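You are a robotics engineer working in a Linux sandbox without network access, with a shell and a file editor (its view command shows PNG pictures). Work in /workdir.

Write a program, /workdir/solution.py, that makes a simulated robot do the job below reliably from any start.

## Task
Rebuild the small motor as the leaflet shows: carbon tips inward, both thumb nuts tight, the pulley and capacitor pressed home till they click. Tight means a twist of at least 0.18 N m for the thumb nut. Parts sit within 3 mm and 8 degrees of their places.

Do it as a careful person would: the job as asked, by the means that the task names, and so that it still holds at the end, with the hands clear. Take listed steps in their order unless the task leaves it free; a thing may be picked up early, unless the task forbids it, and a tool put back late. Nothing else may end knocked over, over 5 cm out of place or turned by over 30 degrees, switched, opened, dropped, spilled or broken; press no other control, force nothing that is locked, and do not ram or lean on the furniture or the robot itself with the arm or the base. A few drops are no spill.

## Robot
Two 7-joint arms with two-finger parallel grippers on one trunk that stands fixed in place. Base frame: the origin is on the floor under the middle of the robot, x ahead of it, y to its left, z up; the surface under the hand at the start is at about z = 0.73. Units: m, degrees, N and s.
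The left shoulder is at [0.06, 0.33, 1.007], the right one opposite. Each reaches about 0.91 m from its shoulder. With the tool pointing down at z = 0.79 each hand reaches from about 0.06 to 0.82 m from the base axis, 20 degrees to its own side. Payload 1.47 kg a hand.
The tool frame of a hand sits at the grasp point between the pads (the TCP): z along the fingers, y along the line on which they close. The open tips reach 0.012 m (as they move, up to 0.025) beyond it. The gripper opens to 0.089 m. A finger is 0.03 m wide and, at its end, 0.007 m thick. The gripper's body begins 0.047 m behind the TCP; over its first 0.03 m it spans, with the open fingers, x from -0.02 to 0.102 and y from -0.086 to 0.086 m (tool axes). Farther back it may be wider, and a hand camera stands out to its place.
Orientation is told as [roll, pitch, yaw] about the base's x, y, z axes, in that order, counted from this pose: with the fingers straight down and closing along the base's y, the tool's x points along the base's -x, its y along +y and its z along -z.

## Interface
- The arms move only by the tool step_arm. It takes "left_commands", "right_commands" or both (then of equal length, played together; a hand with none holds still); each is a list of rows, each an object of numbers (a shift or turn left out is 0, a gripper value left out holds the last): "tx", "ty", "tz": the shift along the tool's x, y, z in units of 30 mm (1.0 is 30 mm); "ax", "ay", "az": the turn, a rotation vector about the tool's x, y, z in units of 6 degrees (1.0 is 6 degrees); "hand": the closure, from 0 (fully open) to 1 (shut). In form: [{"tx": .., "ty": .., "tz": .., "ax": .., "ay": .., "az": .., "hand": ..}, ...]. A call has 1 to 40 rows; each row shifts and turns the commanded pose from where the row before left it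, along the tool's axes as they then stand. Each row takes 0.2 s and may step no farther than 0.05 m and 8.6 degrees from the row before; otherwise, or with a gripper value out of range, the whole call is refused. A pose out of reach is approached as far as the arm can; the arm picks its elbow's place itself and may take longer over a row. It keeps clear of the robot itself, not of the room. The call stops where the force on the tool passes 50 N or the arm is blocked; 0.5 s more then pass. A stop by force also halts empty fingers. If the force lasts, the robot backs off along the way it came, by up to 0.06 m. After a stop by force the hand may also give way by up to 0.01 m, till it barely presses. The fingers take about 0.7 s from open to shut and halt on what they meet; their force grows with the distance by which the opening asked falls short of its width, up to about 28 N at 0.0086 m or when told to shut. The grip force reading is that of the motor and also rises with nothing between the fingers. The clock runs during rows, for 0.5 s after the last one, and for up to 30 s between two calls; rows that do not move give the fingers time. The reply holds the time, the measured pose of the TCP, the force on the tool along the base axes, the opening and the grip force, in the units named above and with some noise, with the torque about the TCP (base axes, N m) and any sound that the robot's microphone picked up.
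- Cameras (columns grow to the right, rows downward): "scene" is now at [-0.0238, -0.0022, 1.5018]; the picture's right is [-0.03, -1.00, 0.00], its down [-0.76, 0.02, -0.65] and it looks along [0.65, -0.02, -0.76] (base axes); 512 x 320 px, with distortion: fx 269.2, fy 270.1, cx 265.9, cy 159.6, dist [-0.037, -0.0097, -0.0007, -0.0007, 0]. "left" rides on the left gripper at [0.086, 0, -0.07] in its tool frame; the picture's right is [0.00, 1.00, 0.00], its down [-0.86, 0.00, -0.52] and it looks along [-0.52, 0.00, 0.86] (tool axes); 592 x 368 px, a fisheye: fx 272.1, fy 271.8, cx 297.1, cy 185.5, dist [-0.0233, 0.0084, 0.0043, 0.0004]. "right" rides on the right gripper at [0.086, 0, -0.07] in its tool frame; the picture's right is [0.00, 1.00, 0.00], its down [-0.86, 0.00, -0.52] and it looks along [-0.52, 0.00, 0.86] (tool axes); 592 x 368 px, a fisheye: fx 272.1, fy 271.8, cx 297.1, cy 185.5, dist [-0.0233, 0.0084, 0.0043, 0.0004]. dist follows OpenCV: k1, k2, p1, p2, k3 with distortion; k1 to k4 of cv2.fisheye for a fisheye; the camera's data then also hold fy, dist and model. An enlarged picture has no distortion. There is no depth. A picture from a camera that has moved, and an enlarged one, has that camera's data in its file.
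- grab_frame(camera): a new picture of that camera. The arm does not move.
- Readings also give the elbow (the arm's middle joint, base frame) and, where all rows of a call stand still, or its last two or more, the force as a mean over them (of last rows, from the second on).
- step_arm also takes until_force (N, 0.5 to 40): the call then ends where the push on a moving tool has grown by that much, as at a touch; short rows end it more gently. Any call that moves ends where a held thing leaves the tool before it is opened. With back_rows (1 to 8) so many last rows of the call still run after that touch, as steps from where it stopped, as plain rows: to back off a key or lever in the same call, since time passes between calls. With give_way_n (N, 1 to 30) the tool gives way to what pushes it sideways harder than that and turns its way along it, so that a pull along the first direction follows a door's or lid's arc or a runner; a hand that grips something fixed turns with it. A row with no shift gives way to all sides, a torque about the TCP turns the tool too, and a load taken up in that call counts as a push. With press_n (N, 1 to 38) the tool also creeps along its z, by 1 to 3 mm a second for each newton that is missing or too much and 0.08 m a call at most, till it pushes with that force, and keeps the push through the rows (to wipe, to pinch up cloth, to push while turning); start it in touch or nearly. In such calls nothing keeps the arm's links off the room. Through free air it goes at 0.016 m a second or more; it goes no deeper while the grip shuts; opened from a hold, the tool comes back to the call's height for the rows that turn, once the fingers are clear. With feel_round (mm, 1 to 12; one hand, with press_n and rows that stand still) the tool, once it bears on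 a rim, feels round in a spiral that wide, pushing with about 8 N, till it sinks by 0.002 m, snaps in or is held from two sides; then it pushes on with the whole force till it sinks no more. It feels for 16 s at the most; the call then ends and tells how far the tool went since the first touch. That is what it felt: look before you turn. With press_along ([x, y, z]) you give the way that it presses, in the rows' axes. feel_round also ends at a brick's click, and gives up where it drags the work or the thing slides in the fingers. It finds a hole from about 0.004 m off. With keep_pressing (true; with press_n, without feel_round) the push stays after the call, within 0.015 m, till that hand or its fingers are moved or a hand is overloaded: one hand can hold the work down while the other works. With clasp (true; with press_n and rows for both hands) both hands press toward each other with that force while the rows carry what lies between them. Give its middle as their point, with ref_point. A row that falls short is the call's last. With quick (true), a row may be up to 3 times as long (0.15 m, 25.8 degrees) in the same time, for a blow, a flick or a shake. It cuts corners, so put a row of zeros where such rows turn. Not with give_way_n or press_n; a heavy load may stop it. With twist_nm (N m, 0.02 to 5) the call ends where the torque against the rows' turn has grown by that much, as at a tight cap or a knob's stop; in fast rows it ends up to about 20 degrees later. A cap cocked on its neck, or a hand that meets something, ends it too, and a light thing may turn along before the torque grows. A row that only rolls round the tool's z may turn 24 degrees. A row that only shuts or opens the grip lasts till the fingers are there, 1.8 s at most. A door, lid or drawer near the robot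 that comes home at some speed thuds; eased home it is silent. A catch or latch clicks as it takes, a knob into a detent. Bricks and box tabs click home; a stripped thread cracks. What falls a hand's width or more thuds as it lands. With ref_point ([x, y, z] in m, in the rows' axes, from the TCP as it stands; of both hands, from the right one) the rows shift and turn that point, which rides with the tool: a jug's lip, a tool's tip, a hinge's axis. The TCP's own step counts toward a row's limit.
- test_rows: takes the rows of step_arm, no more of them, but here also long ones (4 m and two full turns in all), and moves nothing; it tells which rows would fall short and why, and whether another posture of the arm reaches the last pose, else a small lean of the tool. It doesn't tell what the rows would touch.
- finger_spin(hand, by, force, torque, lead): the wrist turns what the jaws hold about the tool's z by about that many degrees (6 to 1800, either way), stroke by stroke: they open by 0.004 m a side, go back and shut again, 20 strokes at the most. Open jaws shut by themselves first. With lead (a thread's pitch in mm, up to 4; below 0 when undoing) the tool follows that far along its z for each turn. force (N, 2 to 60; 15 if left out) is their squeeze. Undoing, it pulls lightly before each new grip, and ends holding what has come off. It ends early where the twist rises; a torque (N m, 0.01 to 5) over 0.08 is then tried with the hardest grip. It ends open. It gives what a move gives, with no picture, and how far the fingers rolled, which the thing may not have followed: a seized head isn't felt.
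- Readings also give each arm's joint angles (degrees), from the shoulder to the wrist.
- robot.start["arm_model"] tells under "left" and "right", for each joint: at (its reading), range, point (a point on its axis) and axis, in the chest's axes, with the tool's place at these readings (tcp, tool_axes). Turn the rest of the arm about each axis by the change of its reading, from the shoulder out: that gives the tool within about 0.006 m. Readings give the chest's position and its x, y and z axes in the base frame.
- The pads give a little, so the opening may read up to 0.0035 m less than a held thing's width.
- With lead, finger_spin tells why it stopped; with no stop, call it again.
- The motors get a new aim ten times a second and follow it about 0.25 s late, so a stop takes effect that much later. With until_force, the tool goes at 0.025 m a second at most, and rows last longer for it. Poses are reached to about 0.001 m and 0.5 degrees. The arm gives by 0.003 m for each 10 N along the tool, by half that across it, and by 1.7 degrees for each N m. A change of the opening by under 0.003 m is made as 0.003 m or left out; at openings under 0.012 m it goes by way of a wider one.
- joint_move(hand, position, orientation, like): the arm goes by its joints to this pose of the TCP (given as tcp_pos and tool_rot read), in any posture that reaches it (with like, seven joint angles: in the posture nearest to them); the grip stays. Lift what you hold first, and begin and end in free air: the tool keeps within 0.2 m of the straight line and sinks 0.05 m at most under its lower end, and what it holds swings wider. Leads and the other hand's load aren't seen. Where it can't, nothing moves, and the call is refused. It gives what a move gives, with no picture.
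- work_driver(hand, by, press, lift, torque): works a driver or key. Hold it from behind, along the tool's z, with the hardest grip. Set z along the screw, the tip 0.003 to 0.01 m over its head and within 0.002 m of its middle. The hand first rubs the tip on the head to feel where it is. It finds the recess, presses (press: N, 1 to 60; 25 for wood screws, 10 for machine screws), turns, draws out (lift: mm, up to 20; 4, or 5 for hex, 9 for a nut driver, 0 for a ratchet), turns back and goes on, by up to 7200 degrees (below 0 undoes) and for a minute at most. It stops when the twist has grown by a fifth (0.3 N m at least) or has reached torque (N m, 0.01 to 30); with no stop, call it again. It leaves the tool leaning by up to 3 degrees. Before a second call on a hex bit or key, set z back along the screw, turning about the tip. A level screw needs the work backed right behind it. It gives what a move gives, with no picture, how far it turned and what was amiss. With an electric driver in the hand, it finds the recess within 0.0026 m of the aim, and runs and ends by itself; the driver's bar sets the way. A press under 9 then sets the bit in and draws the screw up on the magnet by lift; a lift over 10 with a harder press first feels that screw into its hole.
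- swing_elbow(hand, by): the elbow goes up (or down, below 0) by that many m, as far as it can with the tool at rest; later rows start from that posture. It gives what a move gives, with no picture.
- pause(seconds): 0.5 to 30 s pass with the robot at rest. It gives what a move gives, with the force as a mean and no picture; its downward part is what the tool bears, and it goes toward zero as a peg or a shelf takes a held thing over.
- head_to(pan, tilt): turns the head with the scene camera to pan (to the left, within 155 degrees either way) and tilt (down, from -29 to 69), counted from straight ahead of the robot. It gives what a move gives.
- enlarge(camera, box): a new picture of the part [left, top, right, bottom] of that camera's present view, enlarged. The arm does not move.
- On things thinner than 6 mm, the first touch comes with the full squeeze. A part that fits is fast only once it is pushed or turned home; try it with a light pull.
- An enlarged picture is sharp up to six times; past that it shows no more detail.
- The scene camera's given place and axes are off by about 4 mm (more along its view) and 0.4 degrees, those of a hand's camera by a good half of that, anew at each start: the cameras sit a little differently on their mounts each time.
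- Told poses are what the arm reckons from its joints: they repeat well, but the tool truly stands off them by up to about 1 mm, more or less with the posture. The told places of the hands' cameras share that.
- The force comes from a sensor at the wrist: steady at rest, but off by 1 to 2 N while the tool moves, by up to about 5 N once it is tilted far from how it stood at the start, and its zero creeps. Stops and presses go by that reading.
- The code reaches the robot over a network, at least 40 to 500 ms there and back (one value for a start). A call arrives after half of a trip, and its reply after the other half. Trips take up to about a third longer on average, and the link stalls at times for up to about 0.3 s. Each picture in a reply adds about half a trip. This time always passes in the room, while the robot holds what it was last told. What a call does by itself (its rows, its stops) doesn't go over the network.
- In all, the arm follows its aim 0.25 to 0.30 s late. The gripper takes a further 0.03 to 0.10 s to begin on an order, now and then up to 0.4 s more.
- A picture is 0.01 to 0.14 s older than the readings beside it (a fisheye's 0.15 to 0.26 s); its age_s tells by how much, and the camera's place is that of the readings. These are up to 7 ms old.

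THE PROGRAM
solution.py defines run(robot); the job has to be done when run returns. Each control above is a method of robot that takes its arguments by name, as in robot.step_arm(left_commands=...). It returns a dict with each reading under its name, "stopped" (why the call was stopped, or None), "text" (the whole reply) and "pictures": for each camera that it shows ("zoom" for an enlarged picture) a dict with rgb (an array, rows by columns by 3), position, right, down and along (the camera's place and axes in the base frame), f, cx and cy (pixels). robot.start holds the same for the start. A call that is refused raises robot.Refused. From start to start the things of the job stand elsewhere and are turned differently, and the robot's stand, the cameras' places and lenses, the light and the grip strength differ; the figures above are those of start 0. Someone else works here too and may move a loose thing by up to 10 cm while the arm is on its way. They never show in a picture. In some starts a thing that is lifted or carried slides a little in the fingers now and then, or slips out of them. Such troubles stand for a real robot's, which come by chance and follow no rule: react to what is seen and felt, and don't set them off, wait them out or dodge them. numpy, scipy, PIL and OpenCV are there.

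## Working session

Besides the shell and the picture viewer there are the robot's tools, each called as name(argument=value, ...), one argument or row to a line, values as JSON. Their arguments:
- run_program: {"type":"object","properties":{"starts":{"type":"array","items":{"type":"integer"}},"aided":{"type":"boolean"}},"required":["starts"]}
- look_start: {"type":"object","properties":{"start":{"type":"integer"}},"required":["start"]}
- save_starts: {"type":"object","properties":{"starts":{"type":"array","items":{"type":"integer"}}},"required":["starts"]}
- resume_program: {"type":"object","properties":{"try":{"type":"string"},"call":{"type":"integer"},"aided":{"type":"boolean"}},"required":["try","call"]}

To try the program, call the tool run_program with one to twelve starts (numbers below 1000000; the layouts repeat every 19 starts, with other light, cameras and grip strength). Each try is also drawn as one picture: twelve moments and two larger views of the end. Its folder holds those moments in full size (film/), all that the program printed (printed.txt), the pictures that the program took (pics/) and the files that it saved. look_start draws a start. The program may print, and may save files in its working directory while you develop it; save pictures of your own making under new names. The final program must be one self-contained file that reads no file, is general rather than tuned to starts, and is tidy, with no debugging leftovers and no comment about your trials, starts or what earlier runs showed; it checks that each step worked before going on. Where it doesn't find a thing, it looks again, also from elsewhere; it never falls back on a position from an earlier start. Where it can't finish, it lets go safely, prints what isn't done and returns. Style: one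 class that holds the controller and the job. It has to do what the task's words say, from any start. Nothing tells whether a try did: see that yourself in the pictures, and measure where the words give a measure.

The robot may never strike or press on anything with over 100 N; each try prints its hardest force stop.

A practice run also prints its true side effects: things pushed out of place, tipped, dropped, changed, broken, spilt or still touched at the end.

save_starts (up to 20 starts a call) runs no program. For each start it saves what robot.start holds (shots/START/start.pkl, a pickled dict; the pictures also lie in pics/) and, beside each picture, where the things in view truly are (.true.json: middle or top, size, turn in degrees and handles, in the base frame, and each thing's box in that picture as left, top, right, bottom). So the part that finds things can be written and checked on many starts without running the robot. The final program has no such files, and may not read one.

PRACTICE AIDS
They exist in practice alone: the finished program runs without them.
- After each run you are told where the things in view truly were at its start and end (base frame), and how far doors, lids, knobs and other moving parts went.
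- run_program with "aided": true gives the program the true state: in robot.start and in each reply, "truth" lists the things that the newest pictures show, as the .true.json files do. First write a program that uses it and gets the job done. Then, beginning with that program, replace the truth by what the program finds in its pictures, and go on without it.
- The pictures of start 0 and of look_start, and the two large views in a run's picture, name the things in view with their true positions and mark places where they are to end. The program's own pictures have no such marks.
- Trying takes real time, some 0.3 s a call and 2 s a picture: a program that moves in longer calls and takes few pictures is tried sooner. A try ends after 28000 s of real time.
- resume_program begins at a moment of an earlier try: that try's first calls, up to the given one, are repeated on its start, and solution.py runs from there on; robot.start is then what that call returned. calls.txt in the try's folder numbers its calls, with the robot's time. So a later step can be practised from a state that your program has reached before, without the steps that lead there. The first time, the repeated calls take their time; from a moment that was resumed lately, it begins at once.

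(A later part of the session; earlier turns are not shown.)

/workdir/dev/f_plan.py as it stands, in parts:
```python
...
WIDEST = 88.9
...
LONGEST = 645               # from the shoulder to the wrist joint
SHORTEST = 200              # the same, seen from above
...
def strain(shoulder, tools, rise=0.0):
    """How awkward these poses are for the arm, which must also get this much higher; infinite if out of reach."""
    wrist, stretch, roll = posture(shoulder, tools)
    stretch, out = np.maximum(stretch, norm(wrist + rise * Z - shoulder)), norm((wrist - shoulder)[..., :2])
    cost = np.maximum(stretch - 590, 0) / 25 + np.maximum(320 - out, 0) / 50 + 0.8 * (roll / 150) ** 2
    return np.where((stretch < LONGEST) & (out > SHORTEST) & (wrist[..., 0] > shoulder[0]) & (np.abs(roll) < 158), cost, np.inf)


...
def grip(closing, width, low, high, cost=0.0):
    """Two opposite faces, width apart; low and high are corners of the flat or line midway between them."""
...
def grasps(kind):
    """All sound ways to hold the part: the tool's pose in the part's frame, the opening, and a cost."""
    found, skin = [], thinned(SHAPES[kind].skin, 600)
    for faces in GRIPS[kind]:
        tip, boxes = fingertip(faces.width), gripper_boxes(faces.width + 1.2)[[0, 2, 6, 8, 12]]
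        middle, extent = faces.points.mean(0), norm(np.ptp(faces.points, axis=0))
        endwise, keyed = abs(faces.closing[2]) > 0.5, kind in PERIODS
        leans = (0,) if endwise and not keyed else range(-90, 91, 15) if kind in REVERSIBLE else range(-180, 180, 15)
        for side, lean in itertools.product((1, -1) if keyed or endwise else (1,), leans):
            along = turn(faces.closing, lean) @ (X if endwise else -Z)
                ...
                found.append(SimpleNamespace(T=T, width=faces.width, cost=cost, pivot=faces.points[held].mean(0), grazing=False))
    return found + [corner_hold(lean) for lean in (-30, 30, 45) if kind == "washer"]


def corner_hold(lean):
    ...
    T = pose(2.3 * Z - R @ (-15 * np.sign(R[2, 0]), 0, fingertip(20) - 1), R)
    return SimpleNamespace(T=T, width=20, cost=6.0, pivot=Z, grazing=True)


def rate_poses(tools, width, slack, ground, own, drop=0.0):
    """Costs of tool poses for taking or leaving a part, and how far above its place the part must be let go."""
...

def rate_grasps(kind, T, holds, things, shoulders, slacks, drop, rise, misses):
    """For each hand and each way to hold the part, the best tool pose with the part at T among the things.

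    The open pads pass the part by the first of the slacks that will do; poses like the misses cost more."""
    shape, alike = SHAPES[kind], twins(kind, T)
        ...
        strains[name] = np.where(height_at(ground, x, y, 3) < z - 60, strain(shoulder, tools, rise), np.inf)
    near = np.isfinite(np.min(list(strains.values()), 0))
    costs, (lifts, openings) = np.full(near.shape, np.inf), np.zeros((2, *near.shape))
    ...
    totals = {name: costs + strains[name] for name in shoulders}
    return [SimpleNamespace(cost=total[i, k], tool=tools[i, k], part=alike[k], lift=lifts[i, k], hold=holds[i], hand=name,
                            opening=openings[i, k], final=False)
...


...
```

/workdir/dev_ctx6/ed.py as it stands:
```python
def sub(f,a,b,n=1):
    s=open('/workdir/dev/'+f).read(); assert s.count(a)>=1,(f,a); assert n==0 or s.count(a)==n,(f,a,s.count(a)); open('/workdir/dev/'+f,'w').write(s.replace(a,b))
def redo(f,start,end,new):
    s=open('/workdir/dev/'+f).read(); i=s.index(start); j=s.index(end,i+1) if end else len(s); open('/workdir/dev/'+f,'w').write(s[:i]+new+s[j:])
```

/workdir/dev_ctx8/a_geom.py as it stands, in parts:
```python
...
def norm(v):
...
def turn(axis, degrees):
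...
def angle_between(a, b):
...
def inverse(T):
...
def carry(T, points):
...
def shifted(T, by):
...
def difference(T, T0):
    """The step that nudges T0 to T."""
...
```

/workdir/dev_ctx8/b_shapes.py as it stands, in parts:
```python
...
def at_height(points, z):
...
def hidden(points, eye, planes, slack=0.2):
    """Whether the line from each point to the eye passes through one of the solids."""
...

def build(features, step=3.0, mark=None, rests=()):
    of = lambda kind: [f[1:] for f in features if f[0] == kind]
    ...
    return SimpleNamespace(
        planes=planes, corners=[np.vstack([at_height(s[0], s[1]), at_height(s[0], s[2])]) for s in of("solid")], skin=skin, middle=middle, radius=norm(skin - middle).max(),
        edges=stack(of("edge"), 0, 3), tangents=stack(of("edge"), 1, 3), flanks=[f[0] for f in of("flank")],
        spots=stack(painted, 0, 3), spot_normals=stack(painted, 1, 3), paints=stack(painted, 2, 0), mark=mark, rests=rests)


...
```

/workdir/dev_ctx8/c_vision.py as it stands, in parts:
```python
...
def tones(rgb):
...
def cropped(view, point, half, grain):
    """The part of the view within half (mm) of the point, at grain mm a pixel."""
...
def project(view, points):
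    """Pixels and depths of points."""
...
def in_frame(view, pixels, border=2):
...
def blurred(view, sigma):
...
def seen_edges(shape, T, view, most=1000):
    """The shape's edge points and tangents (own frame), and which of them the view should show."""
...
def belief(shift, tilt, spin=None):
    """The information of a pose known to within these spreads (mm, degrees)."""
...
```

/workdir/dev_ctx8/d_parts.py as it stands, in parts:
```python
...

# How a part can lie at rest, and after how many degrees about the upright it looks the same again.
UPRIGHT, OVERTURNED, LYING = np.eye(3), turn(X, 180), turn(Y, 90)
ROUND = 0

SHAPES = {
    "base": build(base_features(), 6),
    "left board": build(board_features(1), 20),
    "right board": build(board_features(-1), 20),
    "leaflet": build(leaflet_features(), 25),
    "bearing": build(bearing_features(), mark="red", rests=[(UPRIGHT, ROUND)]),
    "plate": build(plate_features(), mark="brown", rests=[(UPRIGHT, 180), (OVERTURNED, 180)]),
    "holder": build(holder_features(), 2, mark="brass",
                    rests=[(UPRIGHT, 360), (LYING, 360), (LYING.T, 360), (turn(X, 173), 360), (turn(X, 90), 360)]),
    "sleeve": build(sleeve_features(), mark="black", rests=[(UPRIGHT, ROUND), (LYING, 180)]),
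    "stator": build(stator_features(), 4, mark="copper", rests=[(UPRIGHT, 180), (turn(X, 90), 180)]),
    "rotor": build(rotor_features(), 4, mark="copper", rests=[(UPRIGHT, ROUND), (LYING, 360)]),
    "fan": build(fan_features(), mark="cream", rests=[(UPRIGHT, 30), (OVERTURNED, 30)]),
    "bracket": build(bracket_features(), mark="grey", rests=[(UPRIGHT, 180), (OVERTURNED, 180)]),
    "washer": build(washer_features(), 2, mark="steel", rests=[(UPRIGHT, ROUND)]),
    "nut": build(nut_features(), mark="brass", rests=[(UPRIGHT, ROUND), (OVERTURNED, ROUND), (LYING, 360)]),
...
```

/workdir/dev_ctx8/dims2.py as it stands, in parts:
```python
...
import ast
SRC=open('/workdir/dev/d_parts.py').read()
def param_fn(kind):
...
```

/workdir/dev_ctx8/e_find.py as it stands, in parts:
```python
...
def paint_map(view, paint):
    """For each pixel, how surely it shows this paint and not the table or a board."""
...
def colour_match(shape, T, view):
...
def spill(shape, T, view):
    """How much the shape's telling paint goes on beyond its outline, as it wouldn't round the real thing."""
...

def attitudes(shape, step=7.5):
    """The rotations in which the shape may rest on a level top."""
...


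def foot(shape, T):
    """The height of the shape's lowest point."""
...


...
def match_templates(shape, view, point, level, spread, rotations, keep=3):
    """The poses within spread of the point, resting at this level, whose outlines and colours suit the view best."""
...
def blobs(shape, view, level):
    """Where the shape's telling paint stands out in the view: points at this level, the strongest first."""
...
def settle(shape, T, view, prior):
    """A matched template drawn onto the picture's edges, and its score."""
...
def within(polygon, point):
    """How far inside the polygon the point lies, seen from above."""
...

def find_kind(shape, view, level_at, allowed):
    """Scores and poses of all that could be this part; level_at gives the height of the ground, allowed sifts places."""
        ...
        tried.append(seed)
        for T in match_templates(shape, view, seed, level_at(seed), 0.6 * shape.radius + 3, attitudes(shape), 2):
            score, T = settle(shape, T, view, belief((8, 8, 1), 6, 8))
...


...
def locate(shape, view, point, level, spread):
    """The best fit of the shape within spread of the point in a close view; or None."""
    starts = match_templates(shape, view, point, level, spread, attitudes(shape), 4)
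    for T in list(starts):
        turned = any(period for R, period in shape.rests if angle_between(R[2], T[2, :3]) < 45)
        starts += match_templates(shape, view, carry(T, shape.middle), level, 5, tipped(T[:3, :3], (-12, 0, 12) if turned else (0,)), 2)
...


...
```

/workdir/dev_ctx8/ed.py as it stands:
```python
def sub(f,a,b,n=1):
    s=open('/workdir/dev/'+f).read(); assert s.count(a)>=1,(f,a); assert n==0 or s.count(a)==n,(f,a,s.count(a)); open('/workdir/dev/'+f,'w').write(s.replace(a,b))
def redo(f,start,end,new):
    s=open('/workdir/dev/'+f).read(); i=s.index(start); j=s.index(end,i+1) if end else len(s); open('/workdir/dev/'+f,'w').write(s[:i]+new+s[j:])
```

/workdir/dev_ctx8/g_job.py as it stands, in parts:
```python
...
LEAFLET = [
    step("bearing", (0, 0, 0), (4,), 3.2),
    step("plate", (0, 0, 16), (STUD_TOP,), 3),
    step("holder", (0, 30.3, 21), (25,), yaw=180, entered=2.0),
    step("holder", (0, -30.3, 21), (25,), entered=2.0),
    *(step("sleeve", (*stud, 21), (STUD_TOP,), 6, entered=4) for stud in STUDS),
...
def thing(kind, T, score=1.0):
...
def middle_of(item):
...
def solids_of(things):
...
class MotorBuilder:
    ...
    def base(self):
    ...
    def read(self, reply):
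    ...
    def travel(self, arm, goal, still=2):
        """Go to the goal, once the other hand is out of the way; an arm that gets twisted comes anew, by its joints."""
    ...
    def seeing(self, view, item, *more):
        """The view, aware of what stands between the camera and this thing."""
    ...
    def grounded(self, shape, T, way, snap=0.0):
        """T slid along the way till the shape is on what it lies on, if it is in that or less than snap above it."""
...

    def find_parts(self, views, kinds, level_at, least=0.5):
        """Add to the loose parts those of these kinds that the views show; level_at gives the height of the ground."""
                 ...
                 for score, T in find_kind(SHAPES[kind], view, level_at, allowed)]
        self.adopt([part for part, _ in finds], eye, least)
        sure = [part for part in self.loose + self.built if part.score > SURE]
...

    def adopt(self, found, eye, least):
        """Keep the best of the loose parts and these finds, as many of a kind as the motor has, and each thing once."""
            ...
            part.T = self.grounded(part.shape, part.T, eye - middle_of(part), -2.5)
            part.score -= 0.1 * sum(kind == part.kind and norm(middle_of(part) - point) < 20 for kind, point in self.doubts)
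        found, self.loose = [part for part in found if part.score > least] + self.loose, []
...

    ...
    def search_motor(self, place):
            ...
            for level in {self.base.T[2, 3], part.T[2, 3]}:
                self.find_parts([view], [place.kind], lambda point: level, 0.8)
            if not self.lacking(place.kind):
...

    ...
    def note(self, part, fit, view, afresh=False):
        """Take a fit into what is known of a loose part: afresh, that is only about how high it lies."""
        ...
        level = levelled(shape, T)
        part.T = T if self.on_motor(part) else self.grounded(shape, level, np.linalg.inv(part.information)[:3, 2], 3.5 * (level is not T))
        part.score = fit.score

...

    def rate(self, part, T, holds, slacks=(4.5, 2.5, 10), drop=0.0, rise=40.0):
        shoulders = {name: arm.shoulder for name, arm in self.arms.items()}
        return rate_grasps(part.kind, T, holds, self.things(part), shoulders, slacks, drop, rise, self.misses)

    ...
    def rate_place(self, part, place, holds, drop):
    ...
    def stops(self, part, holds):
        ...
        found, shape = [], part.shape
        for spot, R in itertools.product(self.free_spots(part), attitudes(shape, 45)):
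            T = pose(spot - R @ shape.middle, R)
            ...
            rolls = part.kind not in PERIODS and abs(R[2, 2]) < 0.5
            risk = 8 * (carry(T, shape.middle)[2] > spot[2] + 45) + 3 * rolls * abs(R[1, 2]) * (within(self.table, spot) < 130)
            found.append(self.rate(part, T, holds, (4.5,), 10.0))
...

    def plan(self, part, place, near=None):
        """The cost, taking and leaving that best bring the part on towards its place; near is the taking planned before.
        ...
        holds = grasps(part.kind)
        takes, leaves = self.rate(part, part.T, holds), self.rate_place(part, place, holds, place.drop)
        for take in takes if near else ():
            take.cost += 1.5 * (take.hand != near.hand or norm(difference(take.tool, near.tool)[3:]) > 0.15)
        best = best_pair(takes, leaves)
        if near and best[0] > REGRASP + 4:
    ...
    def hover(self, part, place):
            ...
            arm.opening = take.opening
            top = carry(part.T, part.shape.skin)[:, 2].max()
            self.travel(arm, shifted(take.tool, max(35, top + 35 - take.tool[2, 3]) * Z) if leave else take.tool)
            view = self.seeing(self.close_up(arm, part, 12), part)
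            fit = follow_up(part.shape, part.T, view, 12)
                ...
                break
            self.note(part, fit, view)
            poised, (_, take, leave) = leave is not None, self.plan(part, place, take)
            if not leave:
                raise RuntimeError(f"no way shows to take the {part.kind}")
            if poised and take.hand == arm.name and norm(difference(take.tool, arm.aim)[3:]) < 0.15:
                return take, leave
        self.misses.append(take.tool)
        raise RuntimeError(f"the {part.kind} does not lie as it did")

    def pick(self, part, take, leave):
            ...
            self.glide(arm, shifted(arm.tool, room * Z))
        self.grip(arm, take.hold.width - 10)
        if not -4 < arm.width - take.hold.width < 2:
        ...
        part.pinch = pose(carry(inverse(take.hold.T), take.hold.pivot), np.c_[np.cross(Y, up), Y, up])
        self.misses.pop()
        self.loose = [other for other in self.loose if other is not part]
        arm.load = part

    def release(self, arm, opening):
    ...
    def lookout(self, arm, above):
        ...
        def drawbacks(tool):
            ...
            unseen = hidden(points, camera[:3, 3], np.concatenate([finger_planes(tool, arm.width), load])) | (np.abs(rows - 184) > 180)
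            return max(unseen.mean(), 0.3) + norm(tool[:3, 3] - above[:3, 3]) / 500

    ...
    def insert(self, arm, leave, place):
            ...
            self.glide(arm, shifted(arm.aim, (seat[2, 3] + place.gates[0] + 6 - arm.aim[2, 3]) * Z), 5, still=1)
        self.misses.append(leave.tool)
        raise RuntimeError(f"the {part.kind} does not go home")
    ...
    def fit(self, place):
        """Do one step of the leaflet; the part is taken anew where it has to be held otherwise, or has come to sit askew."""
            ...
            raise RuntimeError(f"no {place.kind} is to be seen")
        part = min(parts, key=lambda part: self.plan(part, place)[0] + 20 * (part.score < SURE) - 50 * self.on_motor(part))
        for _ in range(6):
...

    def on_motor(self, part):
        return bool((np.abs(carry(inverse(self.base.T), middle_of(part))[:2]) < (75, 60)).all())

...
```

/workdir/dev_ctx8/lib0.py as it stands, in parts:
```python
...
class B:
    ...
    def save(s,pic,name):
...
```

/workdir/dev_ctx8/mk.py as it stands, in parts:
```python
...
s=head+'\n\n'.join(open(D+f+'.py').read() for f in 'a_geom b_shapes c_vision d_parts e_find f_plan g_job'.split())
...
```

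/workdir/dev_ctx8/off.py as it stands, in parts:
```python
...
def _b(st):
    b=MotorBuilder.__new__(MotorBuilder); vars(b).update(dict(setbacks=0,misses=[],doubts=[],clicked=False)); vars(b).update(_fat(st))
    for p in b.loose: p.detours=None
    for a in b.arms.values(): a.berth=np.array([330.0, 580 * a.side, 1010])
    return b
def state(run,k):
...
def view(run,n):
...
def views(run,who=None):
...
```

View /tmp/m.png

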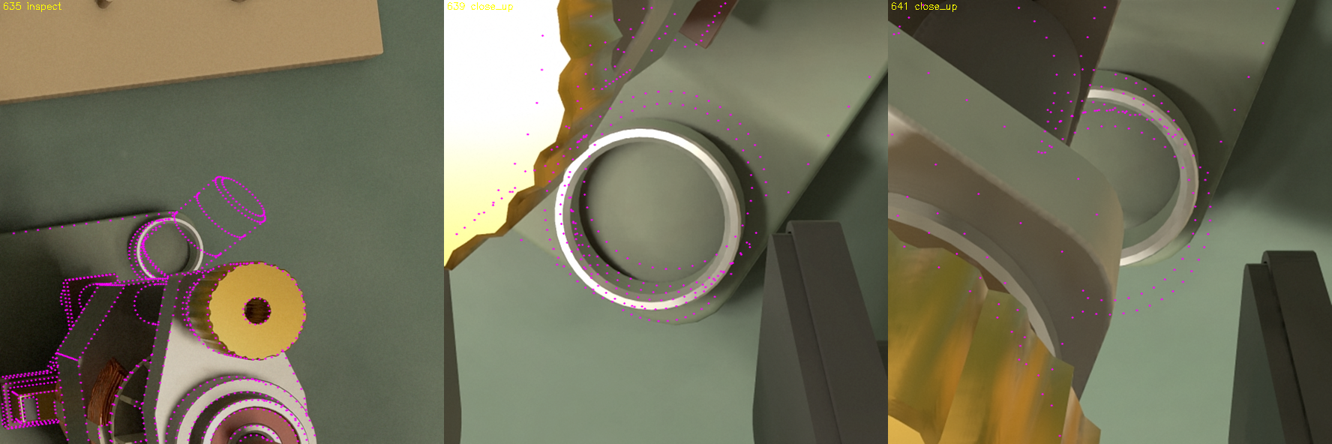

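```bash
cd /workdir; grep -n "rests\|attitudes(" dev/[b-g]_*.py | grep -v "build(" | cut -c1-170; cat > /tmp/e1.py <<'EOF'
exec(open('/workdir/dev/ed.py').read())
# perches
sub('b_shapes.py','def build(features, step=3.0, mark=None, rests=()):','def build(features, step=3.0, mark=None, rests=(), perches=()):')
sub('b_shapes.py','''        planes=planes, corners=[np.vstack([at_height(s[0], s[1]), at_height(s[0], s[2])]) for s in of("solid")], skin=skin, middle=middle, radius=norm(skin - middle).max(),
''','''        planes=planes, corners=[np.vstack([at_height(s[0], s[1]), at_height(s[0], s[2])]) for s in of("solid")],
        skin=skin, middle=middle, radius=norm(skin - middle).max(),
''')
sub('b_shapes.py','mark=mark, rests=rests)','mark=mark,\n        usual=list(rests), rests=[*rests, *perches])')
sub('d_parts.py','''# How a part can lie at rest, and after how many degrees about the upright it looks the same again.
UPRIGHT, OVERTURNED, LYING = np.eye(3), turn(X, 180), turn(Y, 90)''','''# How a part can lie at rest, and after how many degrees about the upright it looks the same again.
# Perches are rests on a narrow side: a fall may end so, and a part is turned over by way of one.
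UPRIGHT, OVERTURNED, LYING, SIDEWAYS = np.eye(3), turn(X, 180), turn(Y, 90), turn(X, 90)''')
sub('d_parts.py','mark="red", rests=[(UPRIGHT, ROUND)])','mark="red", rests=[(UPRIGHT, ROUND)], perches=[(LYING, 180)])')
sub('d_parts.py','mark="brown", rests=[(UPRIGHT, 180), (OVERTURNED, 180)])','mark="brown", rests=[(UPRIGHT, 180), (OVERTURNED, 180)], perches=[(SIDEWAYS, 360)])')
sub('d_parts.py','(turn(X, 90), 360)])','(SIDEWAYS, 360)])')
sub('d_parts.py','rests=[(UPRIGHT, 180), (turn(X, 90), 180)])','rests=[(UPRIGHT, 180), (SIDEWAYS, 180)], perches=[(LYING, 180)])')
sub('d_parts.py','rests=[(UPRIGHT, 30), (OVERTURNED, 30)])','rests=[(UPRIGHT, 30), (OVERTURNED, 30)], perches=[(LYING, 360)])')
sub('d_parts.py','mark="grey", rests=[(UPRIGHT, 180), (OVERTURNED, 180)])','mark="grey", rests=[(UPRIGHT, 180), (OVERTURNED, 180)],\n                     perches=[(LYING, 360), (SIDEWAYS, 360)])')
sub('d_parts.py','mark="steel", rests=[(UPRIGHT, ROUND)])','mark="steel", rests=[(UPRIGHT, ROUND)], perches=[(LYING, 180)])')
redo('e_find.py','def attitudes(','def foot(','''def attitudes(rests, step=7.5):
    """The rotations in which a shape with these rests may lie on a level top."""
    return [turn(Z, yaw) @ R for R, period in rests for yaw in np.arange(0, max(period, 1), step)]


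''')
sub('e_find.py','def find_kind(shape, view, level_at, allowed):','def find_kind(shape, rests, view, level_at, allowed):')
sub('e_find.py','0.6 * shape.radius + 3, attitudes(shape), 2)','0.6 * shape.radius + 3, attitudes(rests), 2)')
sub('e_find.py','spread, attitudes(shape), 4)','spread, attitudes(shape.rests), 4)')
sub('e_find.py','for R, period in shape.rests if angle','for R, period in shape.rests if angle')
redo('g_job.py','    def find_parts(','        self.adopt([part for part, _ in finds]','''    def find_parts(self, views, kinds, level_at, least=0.5, where=None):
        """Add to the loose parts those of these kinds that the views show; level_at gives the ground's height, where sifts places."""
        eye, screens = views[0].T[:3, 3], solids_of([self.fixtures["leaflet"], *self.built])
        allowed = where or (lambda point: within(self.table, point) > 5 and not hidden(np.array([point]), eye, screens, 3)[0])
        finds = [(thing(kind, T, score), view) for kind in kinds for view in views for score, T in
                 find_kind(SHAPES[kind], SHAPES[kind].rests if self.prepared else SHAPES[kind].usual, view, level_at, allowed)]
''')
sub('g_job.py','part.score -= 0.1 * sum(','part.score -= 0.15 * sum(')
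sub('g_job.py','lambda point: level, 0.8)','lambda point: level, 0.8, self.on_motor)')
sub('g_job.py','''    def on_motor(self, part):
        return bool((np.abs(carry(inverse(self.base.T), middle_of(part))[:2]) < (75, 60)).all())''','''    def on_motor(self, point):
        return bool((np.abs(carry(inverse(self.base.T), point)[:2]) < (75, 60)).all())''')
sub('g_job.py','50 * self.on_motor(part))','50 * self.on_motor(middle_of(part)))')
sub('g_job.py','''        part.T = T if self.on_motor(part) else self.grounded(shape, level, np.linalg.inv(part.information)[:3, 2], 3.5 * (level is not T))
        part.score = fit.score''','''        if not self.on_motor(middle_of(part)):
            T = self.grounded(shape, level, np.linalg.inv(part.information)[:3, 2], 3.5 * (level is not T))
        part.T, part.score = T, fit.score''')
sub('g_job.py','attitudes(shape, 45)):','attitudes(shape.rests, 45)):')
sub('g_job.py','''            risk = 8 * (carry(T, shape.middle)[2] > spot[2] + 45) + 3 * rolls''','''            topples = carry(T, shape.middle)[2] > spot[2] + 45 or all(angle_between(R[2], usual[2]) > 1 for usual, _ in shape.usual)
            risk = 8 * topples + 3 * rolls''')
# corner hold
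sub('f_plan.py','for lean in (-30, 30, 45) if','for lean in (-30, 30, 45, 55) if')
sub('f_plan.py','cost=6.0, pivot=Z','cost=5.5 if lean > 40 else 8.0, pivot=Z')
sub('g_job.py','        self.grip(arm, take.hold.width - 10)','        self.grip(arm, take.hold.width - (6 if take.hold.grazing else 10))')
# near and misses
sub('f_plan.py','slacks, drop, rise, misses):','slacks, drop, rise, misses, near):')
sub('f_plan.py','poses like the misses cost more."""','poses like the misses or unlike near cost more."""')
redo('f_plan.py','    near = np.isfinite(np.min','    return [SimpleNamespace(cost=total','''    reached = np.isfinite(np.min(list(strains.values()), 0))
    costs, (lifts, openings) = np.full(reached.shape, np.inf), np.zeros((2, *reached.shape))
    for width, (rank, slack) in itertools.product(np.unique(widths), enumerate(slacks)):
        chosen = reached & (widths == width) & np.isinf(costs)
        costs[chosen], lifts[chosen] = rate_poses(tools[chosen], width, slack, ground, own, drop)
        costs[chosen] += 0.7 * rank
        openings[chosen] = min(width + 2 * slack, WIDEST)
    totals = {name: costs + strains[name] for name in shoulders}
    for name, total in totals.items():
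        for miss in misses:
            alike_miss = (np.abs(tools[..., :3, 1] @ miss.tool[:3, 1]) > 0.9) & (tools[..., :3, 2] @ miss.tool[:3, 2] > 0.95)
            total += (2.0 if name == miss.hand else 1.3) * alike_miss
        if near:
            total += 1.5 * ((name != near.hand) | (np.sum(tools[..., :3, :3] * near.tool[:3, :3], (-1, -2)) < 2.978))
''')
sub('g_job.py','drop=0.0, rise=40.0):','drop=0.0, rise=40.0, near=None):')
sub('g_job.py','rise, self.misses)','rise, self.misses, near)')
sub('g_job.py','''        takes, leaves = self.rate(part, part.T, holds), self.rate_place(part, place, holds, place.drop)
        for take in takes if near else ():
            take.cost += 1.5 * (take.hand != near.hand or norm(difference(take.tool, near.tool)[3:]) > 0.15)
''','''        takes, leaves = self.rate(part, part.T, holds, near=near), self.rate_place(part, place, holds, place.drop)
''')
sub('g_job.py','self.misses.append(take.tool)','self.misses.append(take)',2)
sub('g_job.py','self.misses.append(leave.tool)','self.misses.append(leave)',2)
# cross-body reach
sub('f_plan.py','''    cost = np.maximum(stretch - 590, 0) / 25 + np.maximum(320 - out, 0) / 50 + 0.8 * (roll / 150) ** 2
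    return np.where((stretch < LONGEST) & (out > SHORTEST) & (wrist[..., 0] > shoulder[0]) & (np.abs(roll) < 158), cost, np.inf)''','''    apart = norm((tools[..., :3, 3] - 200 * tools[..., :3, 2] - shoulder * (1, -1, 1))[..., :2])     # from the other shoulder
    cost = np.maximum(stretch - 590, 0) / 25 + (np.maximum(320 - out, 0) + np.maximum(420 - apart, 0)) / 50 + 0.8 * (roll / 150) ** 2
    free = (out > SHORTEST) & (apart > 330) & (wrist[..., 0] > shoulder[0])
    return np.where(free & (stretch < LONGEST) & (np.abs(roll) < 158), cost, np.inf)''')
sub('g_job.py','''            return max(unseen.mean(), 0.3) + norm(tool[:3, 3] - above[:3, 3]) / 500''','''            return max(unseen.mean(), 0.3) + norm(tool[:3, 3] - above[:3, 3]) / 500 + min(strain(arm.shoulder, tool), 6) / 15''')
EOF
python /tmp/e1.py && python dev/mk.py dev 19; grep -n "take, leave = \|def hover" -A0 dev/g_job.py
```

```text
dev/b_shapes.py:152:        spots=stack(painted, 0, 3), spot_normals=stack(painted, 1, 3), paints=stack(painted, 2, 0), mark=mark, rests=rests)
dev/d_parts.py:146:                    rests=[(UPRIGHT, 360), (LYING, 360), (LYING.T, 360), (turn(X, 173), 360), (turn(X, 90), 360)]),
dev/e_find.py:60:def attitudes(shape, step=7.5):
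dev/e_find.py:62:    return [turn(Z, yaw) @ R for R, period in shape.rests for yaw in np.arange(0, max(period, 1), step)]
dev/e_find.py:194:        for T in match_templates(shape, view, seed, level_at(seed), 0.6 * shape.radius + 3, attitudes(shape), 2):
dev/e_find.py:245:    starts = match_templates(shape, view, point, level, spread, attitudes(shape), 4)
dev/e_find.py:247:        turned = any(period for R, period in shape.rests if angle_between(R[2], T[2, :3]) < 45)
dev/e_find.py:320:    """T set exactly as the shape rests on a level top, if that moves its rim by so many mm at most."""
dev/e_find.py:321:    ups = [R[2] for R, _ in shape.rests] + [Z, -Z]
dev/e_find.py:322:    if any(period == ROUND for _, period in shape.rests):
dev/g_job.py:114:        """Pass through the poses in free air, and after still rows learn from where the tool rests; whether it gets there."""
dev/g_job.py:510:        for spot, R in itertools.product(self.free_spots(part), attitudes(shape, 45)):
2227 lines
546:    def hover(self, part, place):
--
550:        _, take, leave = self.plan(part, place, take)
--
752:            take, leave = self.hover(part, place)
```

```bash
cd /workdir; cat > /tmp/e1.py <<'EOF'
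exec(open('/workdir/dev/ed.py').read())
sub('g_job.py','''            top = carry(part.T, part.shape.skin)[:, 2].max()
            self.travel(arm, shifted(take.tool, max(35''','''            top = carry(part.T, part.shape.skin)[:, 2].max()
            self.misses.append(take)
            self.travel(arm, shifted(take.tool, max(35''')
sub('g_job.py','''                break
            self.note(part, fit, view)
''','''                break
            self.misses.pop()
            self.note(part, fit, view)
''')
sub('g_job.py','''                return take, leave
        self.misses.append(take)
''','''                return take, leave
''')
sub('off.py',"dict(setbacks=0,","dict(prepared=True,setbacks=0,")
sub('off.py',"    for p in b.loose: p.detours=None\n","    for p in b.loose: p.detours=None\n    b.misses=[]\n")
EOF
python /tmp/e1.py; cat > /tmp/t2.py <<'EOF'
exec(open('/workdir/dev/off.py').read())
run='024_start79'
vs=[view(run,n) for n in (385,386,387)]; b=vs[0][1]; b.loose=[p for p in b.loose if p.kind!='washer']
b.find_parts([v for v,_ in vs],{'washer'},b.level_at)
p=min((p for p in b.loose if p.kind=='washer'),key=lambda p:norm(middle_of(p)-(618,-191,748)))
_,t,l=b.plan(p,LEAFLET[12])
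for n in (482,493,519):
    v,bb=view(run,n); f=locate(p.shape,bb.seeing(v,p),middle_of(p),foot(p.shape,p.T),16); print(n,f and (f.score,carry(f.T,p.shape.middle),f.T[:3,2]))
EOF
python /tmp/t2.py; sed -i 's/b.rate_place(p,place,holds)/b.rate_place(p,place,holds,place.drop)/' /tmp/t9.py; python /tmp/t9.py 024_start85 0 1 6 10 11 12
```

```text
PARTS 4s washer 0.93 [ 586 -332  757] up0.1; washer 0.90 [796 239 740] up-0.1;
    plan washer 6.4 right w 20 [-12.   0.  23.] yaw-200 lean27 roll0 c0.7 l0.0 | yaw-45 lean-60 roll-0 c4.1 l4.2 
    locate sc0.17 sup0.28
482 (np.float64(0.16776298284530639), array([ 562.08594074, -331.73602817,  754.82340721]), array([ 0.92272661,  0.30223423, -0.23922809]))
    locate sc0.00 sup0.00
493 (np.float64(0.0), array([ 563.91087862, -340.93028213,  748.21532037]), array([-0.,  0., -1.]))
    locate sc0.29 sup0.48
519 (np.float64(0.2899844527244568), array([ 600.51240132, -344.31850493,  753.07037534]), array([ 0.38889989, -0.62236993,  0.67927355]))
0 bearing 276 0.2s 4s yaw-180 lean45 roll-0 c2.6 l2.7 7/12 7/12 7/12 7/12 | inf/21 inf/21 inf/21 inf/21
1 plate 1666 0.9s 6s yaw-180 lean30 roll-0 c0.8 l0.0 3/11 4/11 3/11 4/11 | inf/27 inf/27 inf/28 inf/27 | 3/13 3/14 inf/24 3/13
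6 stator 636 0.4s 4s yaw-90 lean15 roll-0 c0.3 l0.0 0/5 0/5 1/5 0/5 | inf/inf inf/inf inf/inf inf/inf | 3/8 2/8 2/7 2/8
10 fan 612 0.6s 8s yaw-240 lean15 roll0 c0.1 l0.0 2/8 2/8 2/8 2/8 | inf/27 inf/27 inf/27 inf/27 | 5/24 3/11 3/10 3/11
11 bracket 1000 1.2s 7s yaw-90 lean15 roll-0 c0.3 l0.0 1/7 1/6 1/6 1/6 | inf/26 inf/26 inf/26 inf/26 | 4/24 3/11 3/10 3/11 | inf/inf inf/inf inf/inf inf/inf
12 washer 205 0.2s 2s yaw-135 lean15 roll-0 c2.4 l6.1 7/18 7/18 7/18 7/18 | 8/30 8/30 8/30 8/30
```

```bash
cd /workdir; cat > /tmp/t2.py <<'EOF'
exec(open('/workdir/dev/off.py').read())
from PIL import Image
run='024_start79'
vs=[view(run,n) for n in (385,386,387)]; b=vs[0][1]; sh=SHAPES['washer']; out=[]
for v,_ in vs:
    for s,T in find_kind(sh,sh.rests,v,b.level_at,lambda p: within(b.table,p)>5):
        out.append((s,T,v))
out.sort(key=lambda o:-o[0]); ims=[]
for s,T,v in out[:14]:
    m=carry(T,sh.middle); c=cropped(v,m,22,0.22); im=c.rgb.clip(0,255).astype('u1').copy()
    p,t,sn=seen_edges(sh,T,c)
    for q in project(c,carry(T,p[sn]))[0]: cv2.circle(im,(int(q[0]),int(q[1])),1,(255,0,255),-1)
    cv2.putText(im,'%.2f %.2f %.2f'%(s,colour_match(sh,T,c),spill(sh,T,c)),(2,14),0,0.5,(255,255,0)); ims.append(im); print('%.2f'%s,np.round(m),np.round(T[2,2],1))
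while len(ims)%7: ims.append(0*ims[0])
Image.fromarray(np.vstack([np.hstack(ims[i:i+7]) for i in range(0,len(ims),7)])).save('/tmp/m.png')
EOF
python /tmp/t2.py
```

```text
0.93 [ 593. -335.  749.] 0.1
0.92 [ 599. -339.  740.] 1.0
0.90 [796. 239. 740.] -0.1
0.89 [ 592. -335.  749.] 0.0
0.89 [ 599. -339.  740.] 1.0
0.79 [797. 237. 740.] -0.0
0.78 [798. 238. 740.] 0.0
0.75 [799. 238. 740.] -0.1
0.70 [ 511. -261.  749.] 0.0
0.68 [ 515. -315.  740.] 1.0
0.68 [512. 253. 749.] -0.1
0.65 [515. 256. 740.] 1.0
0.65 [ 511. -351.  749.] 0.0
0.64 [517. 210. 740.] 1.0
```

View /tmp/m.png

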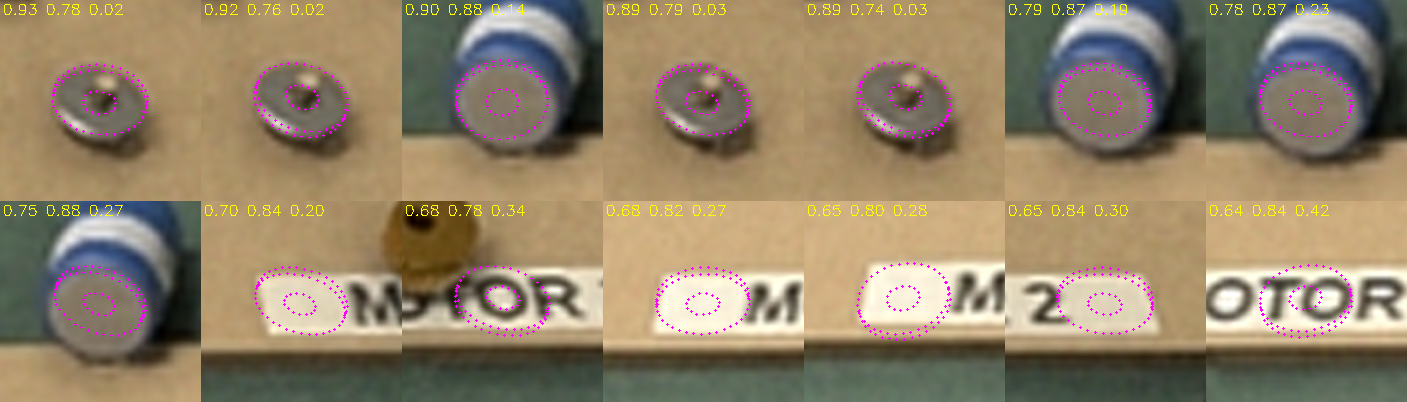

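```bash
cd /workdir; cat > /tmp/t2.py <<'EOF'
exec(open('/workdir/dev/off.py').read())
from PIL import Image
run='024_start79'; P=np.array([618,-191,748.])
vs=[view(run,n) for n in (385,386,387)]; b=vs[0][1]; sh=SHAPES['washer']; out=[]
old=[view(run,n)[0] for n in (371,372,373)]
for (v,_),o in zip(vs,old):
    px=project(v,P)[0]
    if not in_frame(v,px,10): continue
    seeds=blobs(sh,v,740); ok=[s for s in seeds if within(b.table,s)>5 and not hidden(np.array([s]),v.T[:3,3],solids_of([b.fixtures['leaflet'],*b.built]),3)[0]]
    print(len(ok),[i for i,s in enumerate(ok) if norm(project(v,s)[0]-px)<12], paint_map(v,'steel')[int(px[1])-5:int(px[1])+6,int(px[0])-5:int(px[0])+6].mean(), v.cache['tones'][int(px[1])-3,int(px[0])], v.centre-o.centre)
    for T in match_templates(sh,v,P,739,9,attitudes(sh.rests),2): print(settle(sh,T,v,belief((8,8,1),6,8))[0])
    d=norm(tones(blurred(v,1.0))-tones(blurred(o,1.0)))
    out.append(np.hstack([v.rgb,np.dstack([paint_map(v,'steel')*255]*3),np.dstack([d*800]*3)]).clip(0,255).astype('u1'))
Image.fromarray(np.vstack(out)).save('/tmp/m.png')
EOF
python /tmp/t2.py
```

```text
80 [28, 66] 0.22771506 [ 0.28464437 -0.05554891  0.23134041] [0. 0.]
0.5230681730377732
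0.48479510663035885
71 [20, 62] 0.2379005 [ 0.27516985 -0.01216364  0.53221035] [0. 0.]
0.53509535600294
0.48769662616496845
```

View /tmp/m.png

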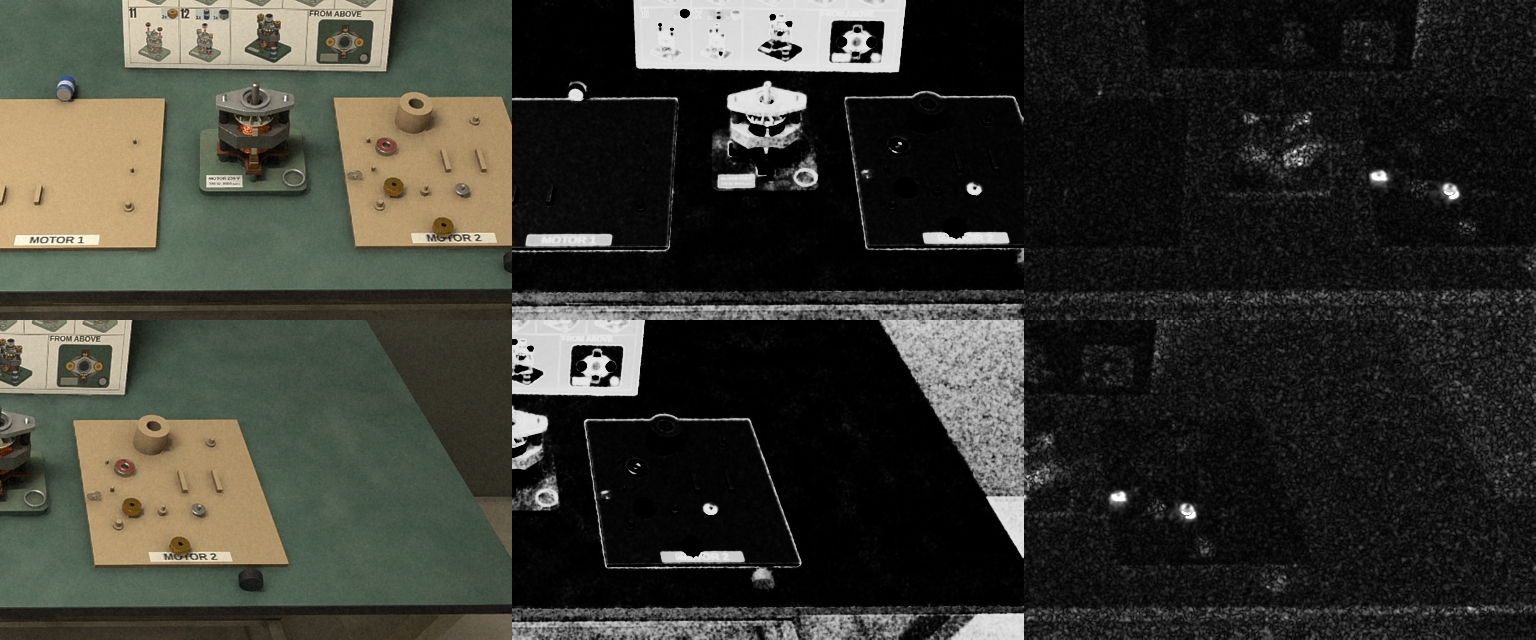

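```bash
cd /workdir && wc -l dev/*.py && ls runs | tail -20
```

```text
    78 dev/a_geom.py
   168 dev/b_shapes.py
   215 dev/c_vision.py
   158 dev/d_parts.py
    31 dev/dims.py
    67 dev/dims2.py
    33 dev/ds.py
    24 dev/dv.py
   328 dev/e_find.py
     4 dev/ed.py
   300 dev/f_plan.py
   823 dev/g_job.py
    58 dev/lib0.py
    10 dev/mk.py
    54 dev/models_p.py
    12 dev/mont.py
    34 dev/off.py
    21 dev/rect.py
    18 dev/show.py
    13 dev/tr.py
    15 dev/tru.py
    10 dev/tt.py
     1 dev/x_sab.py
    29 dev/x_wash.py
    32 dev/x_wash2.py
   142 dev/z_dev.py
  2678 total
017_start0
018_start0
019_start0
020_start1
020_start18
020_start2
020_start9
021_start40
021_start41
021_start45
021_start56
022_start57
022_start59
022_start61
022_start64
023_start57
024_start76
024_start79
024_start84
024_start85
```

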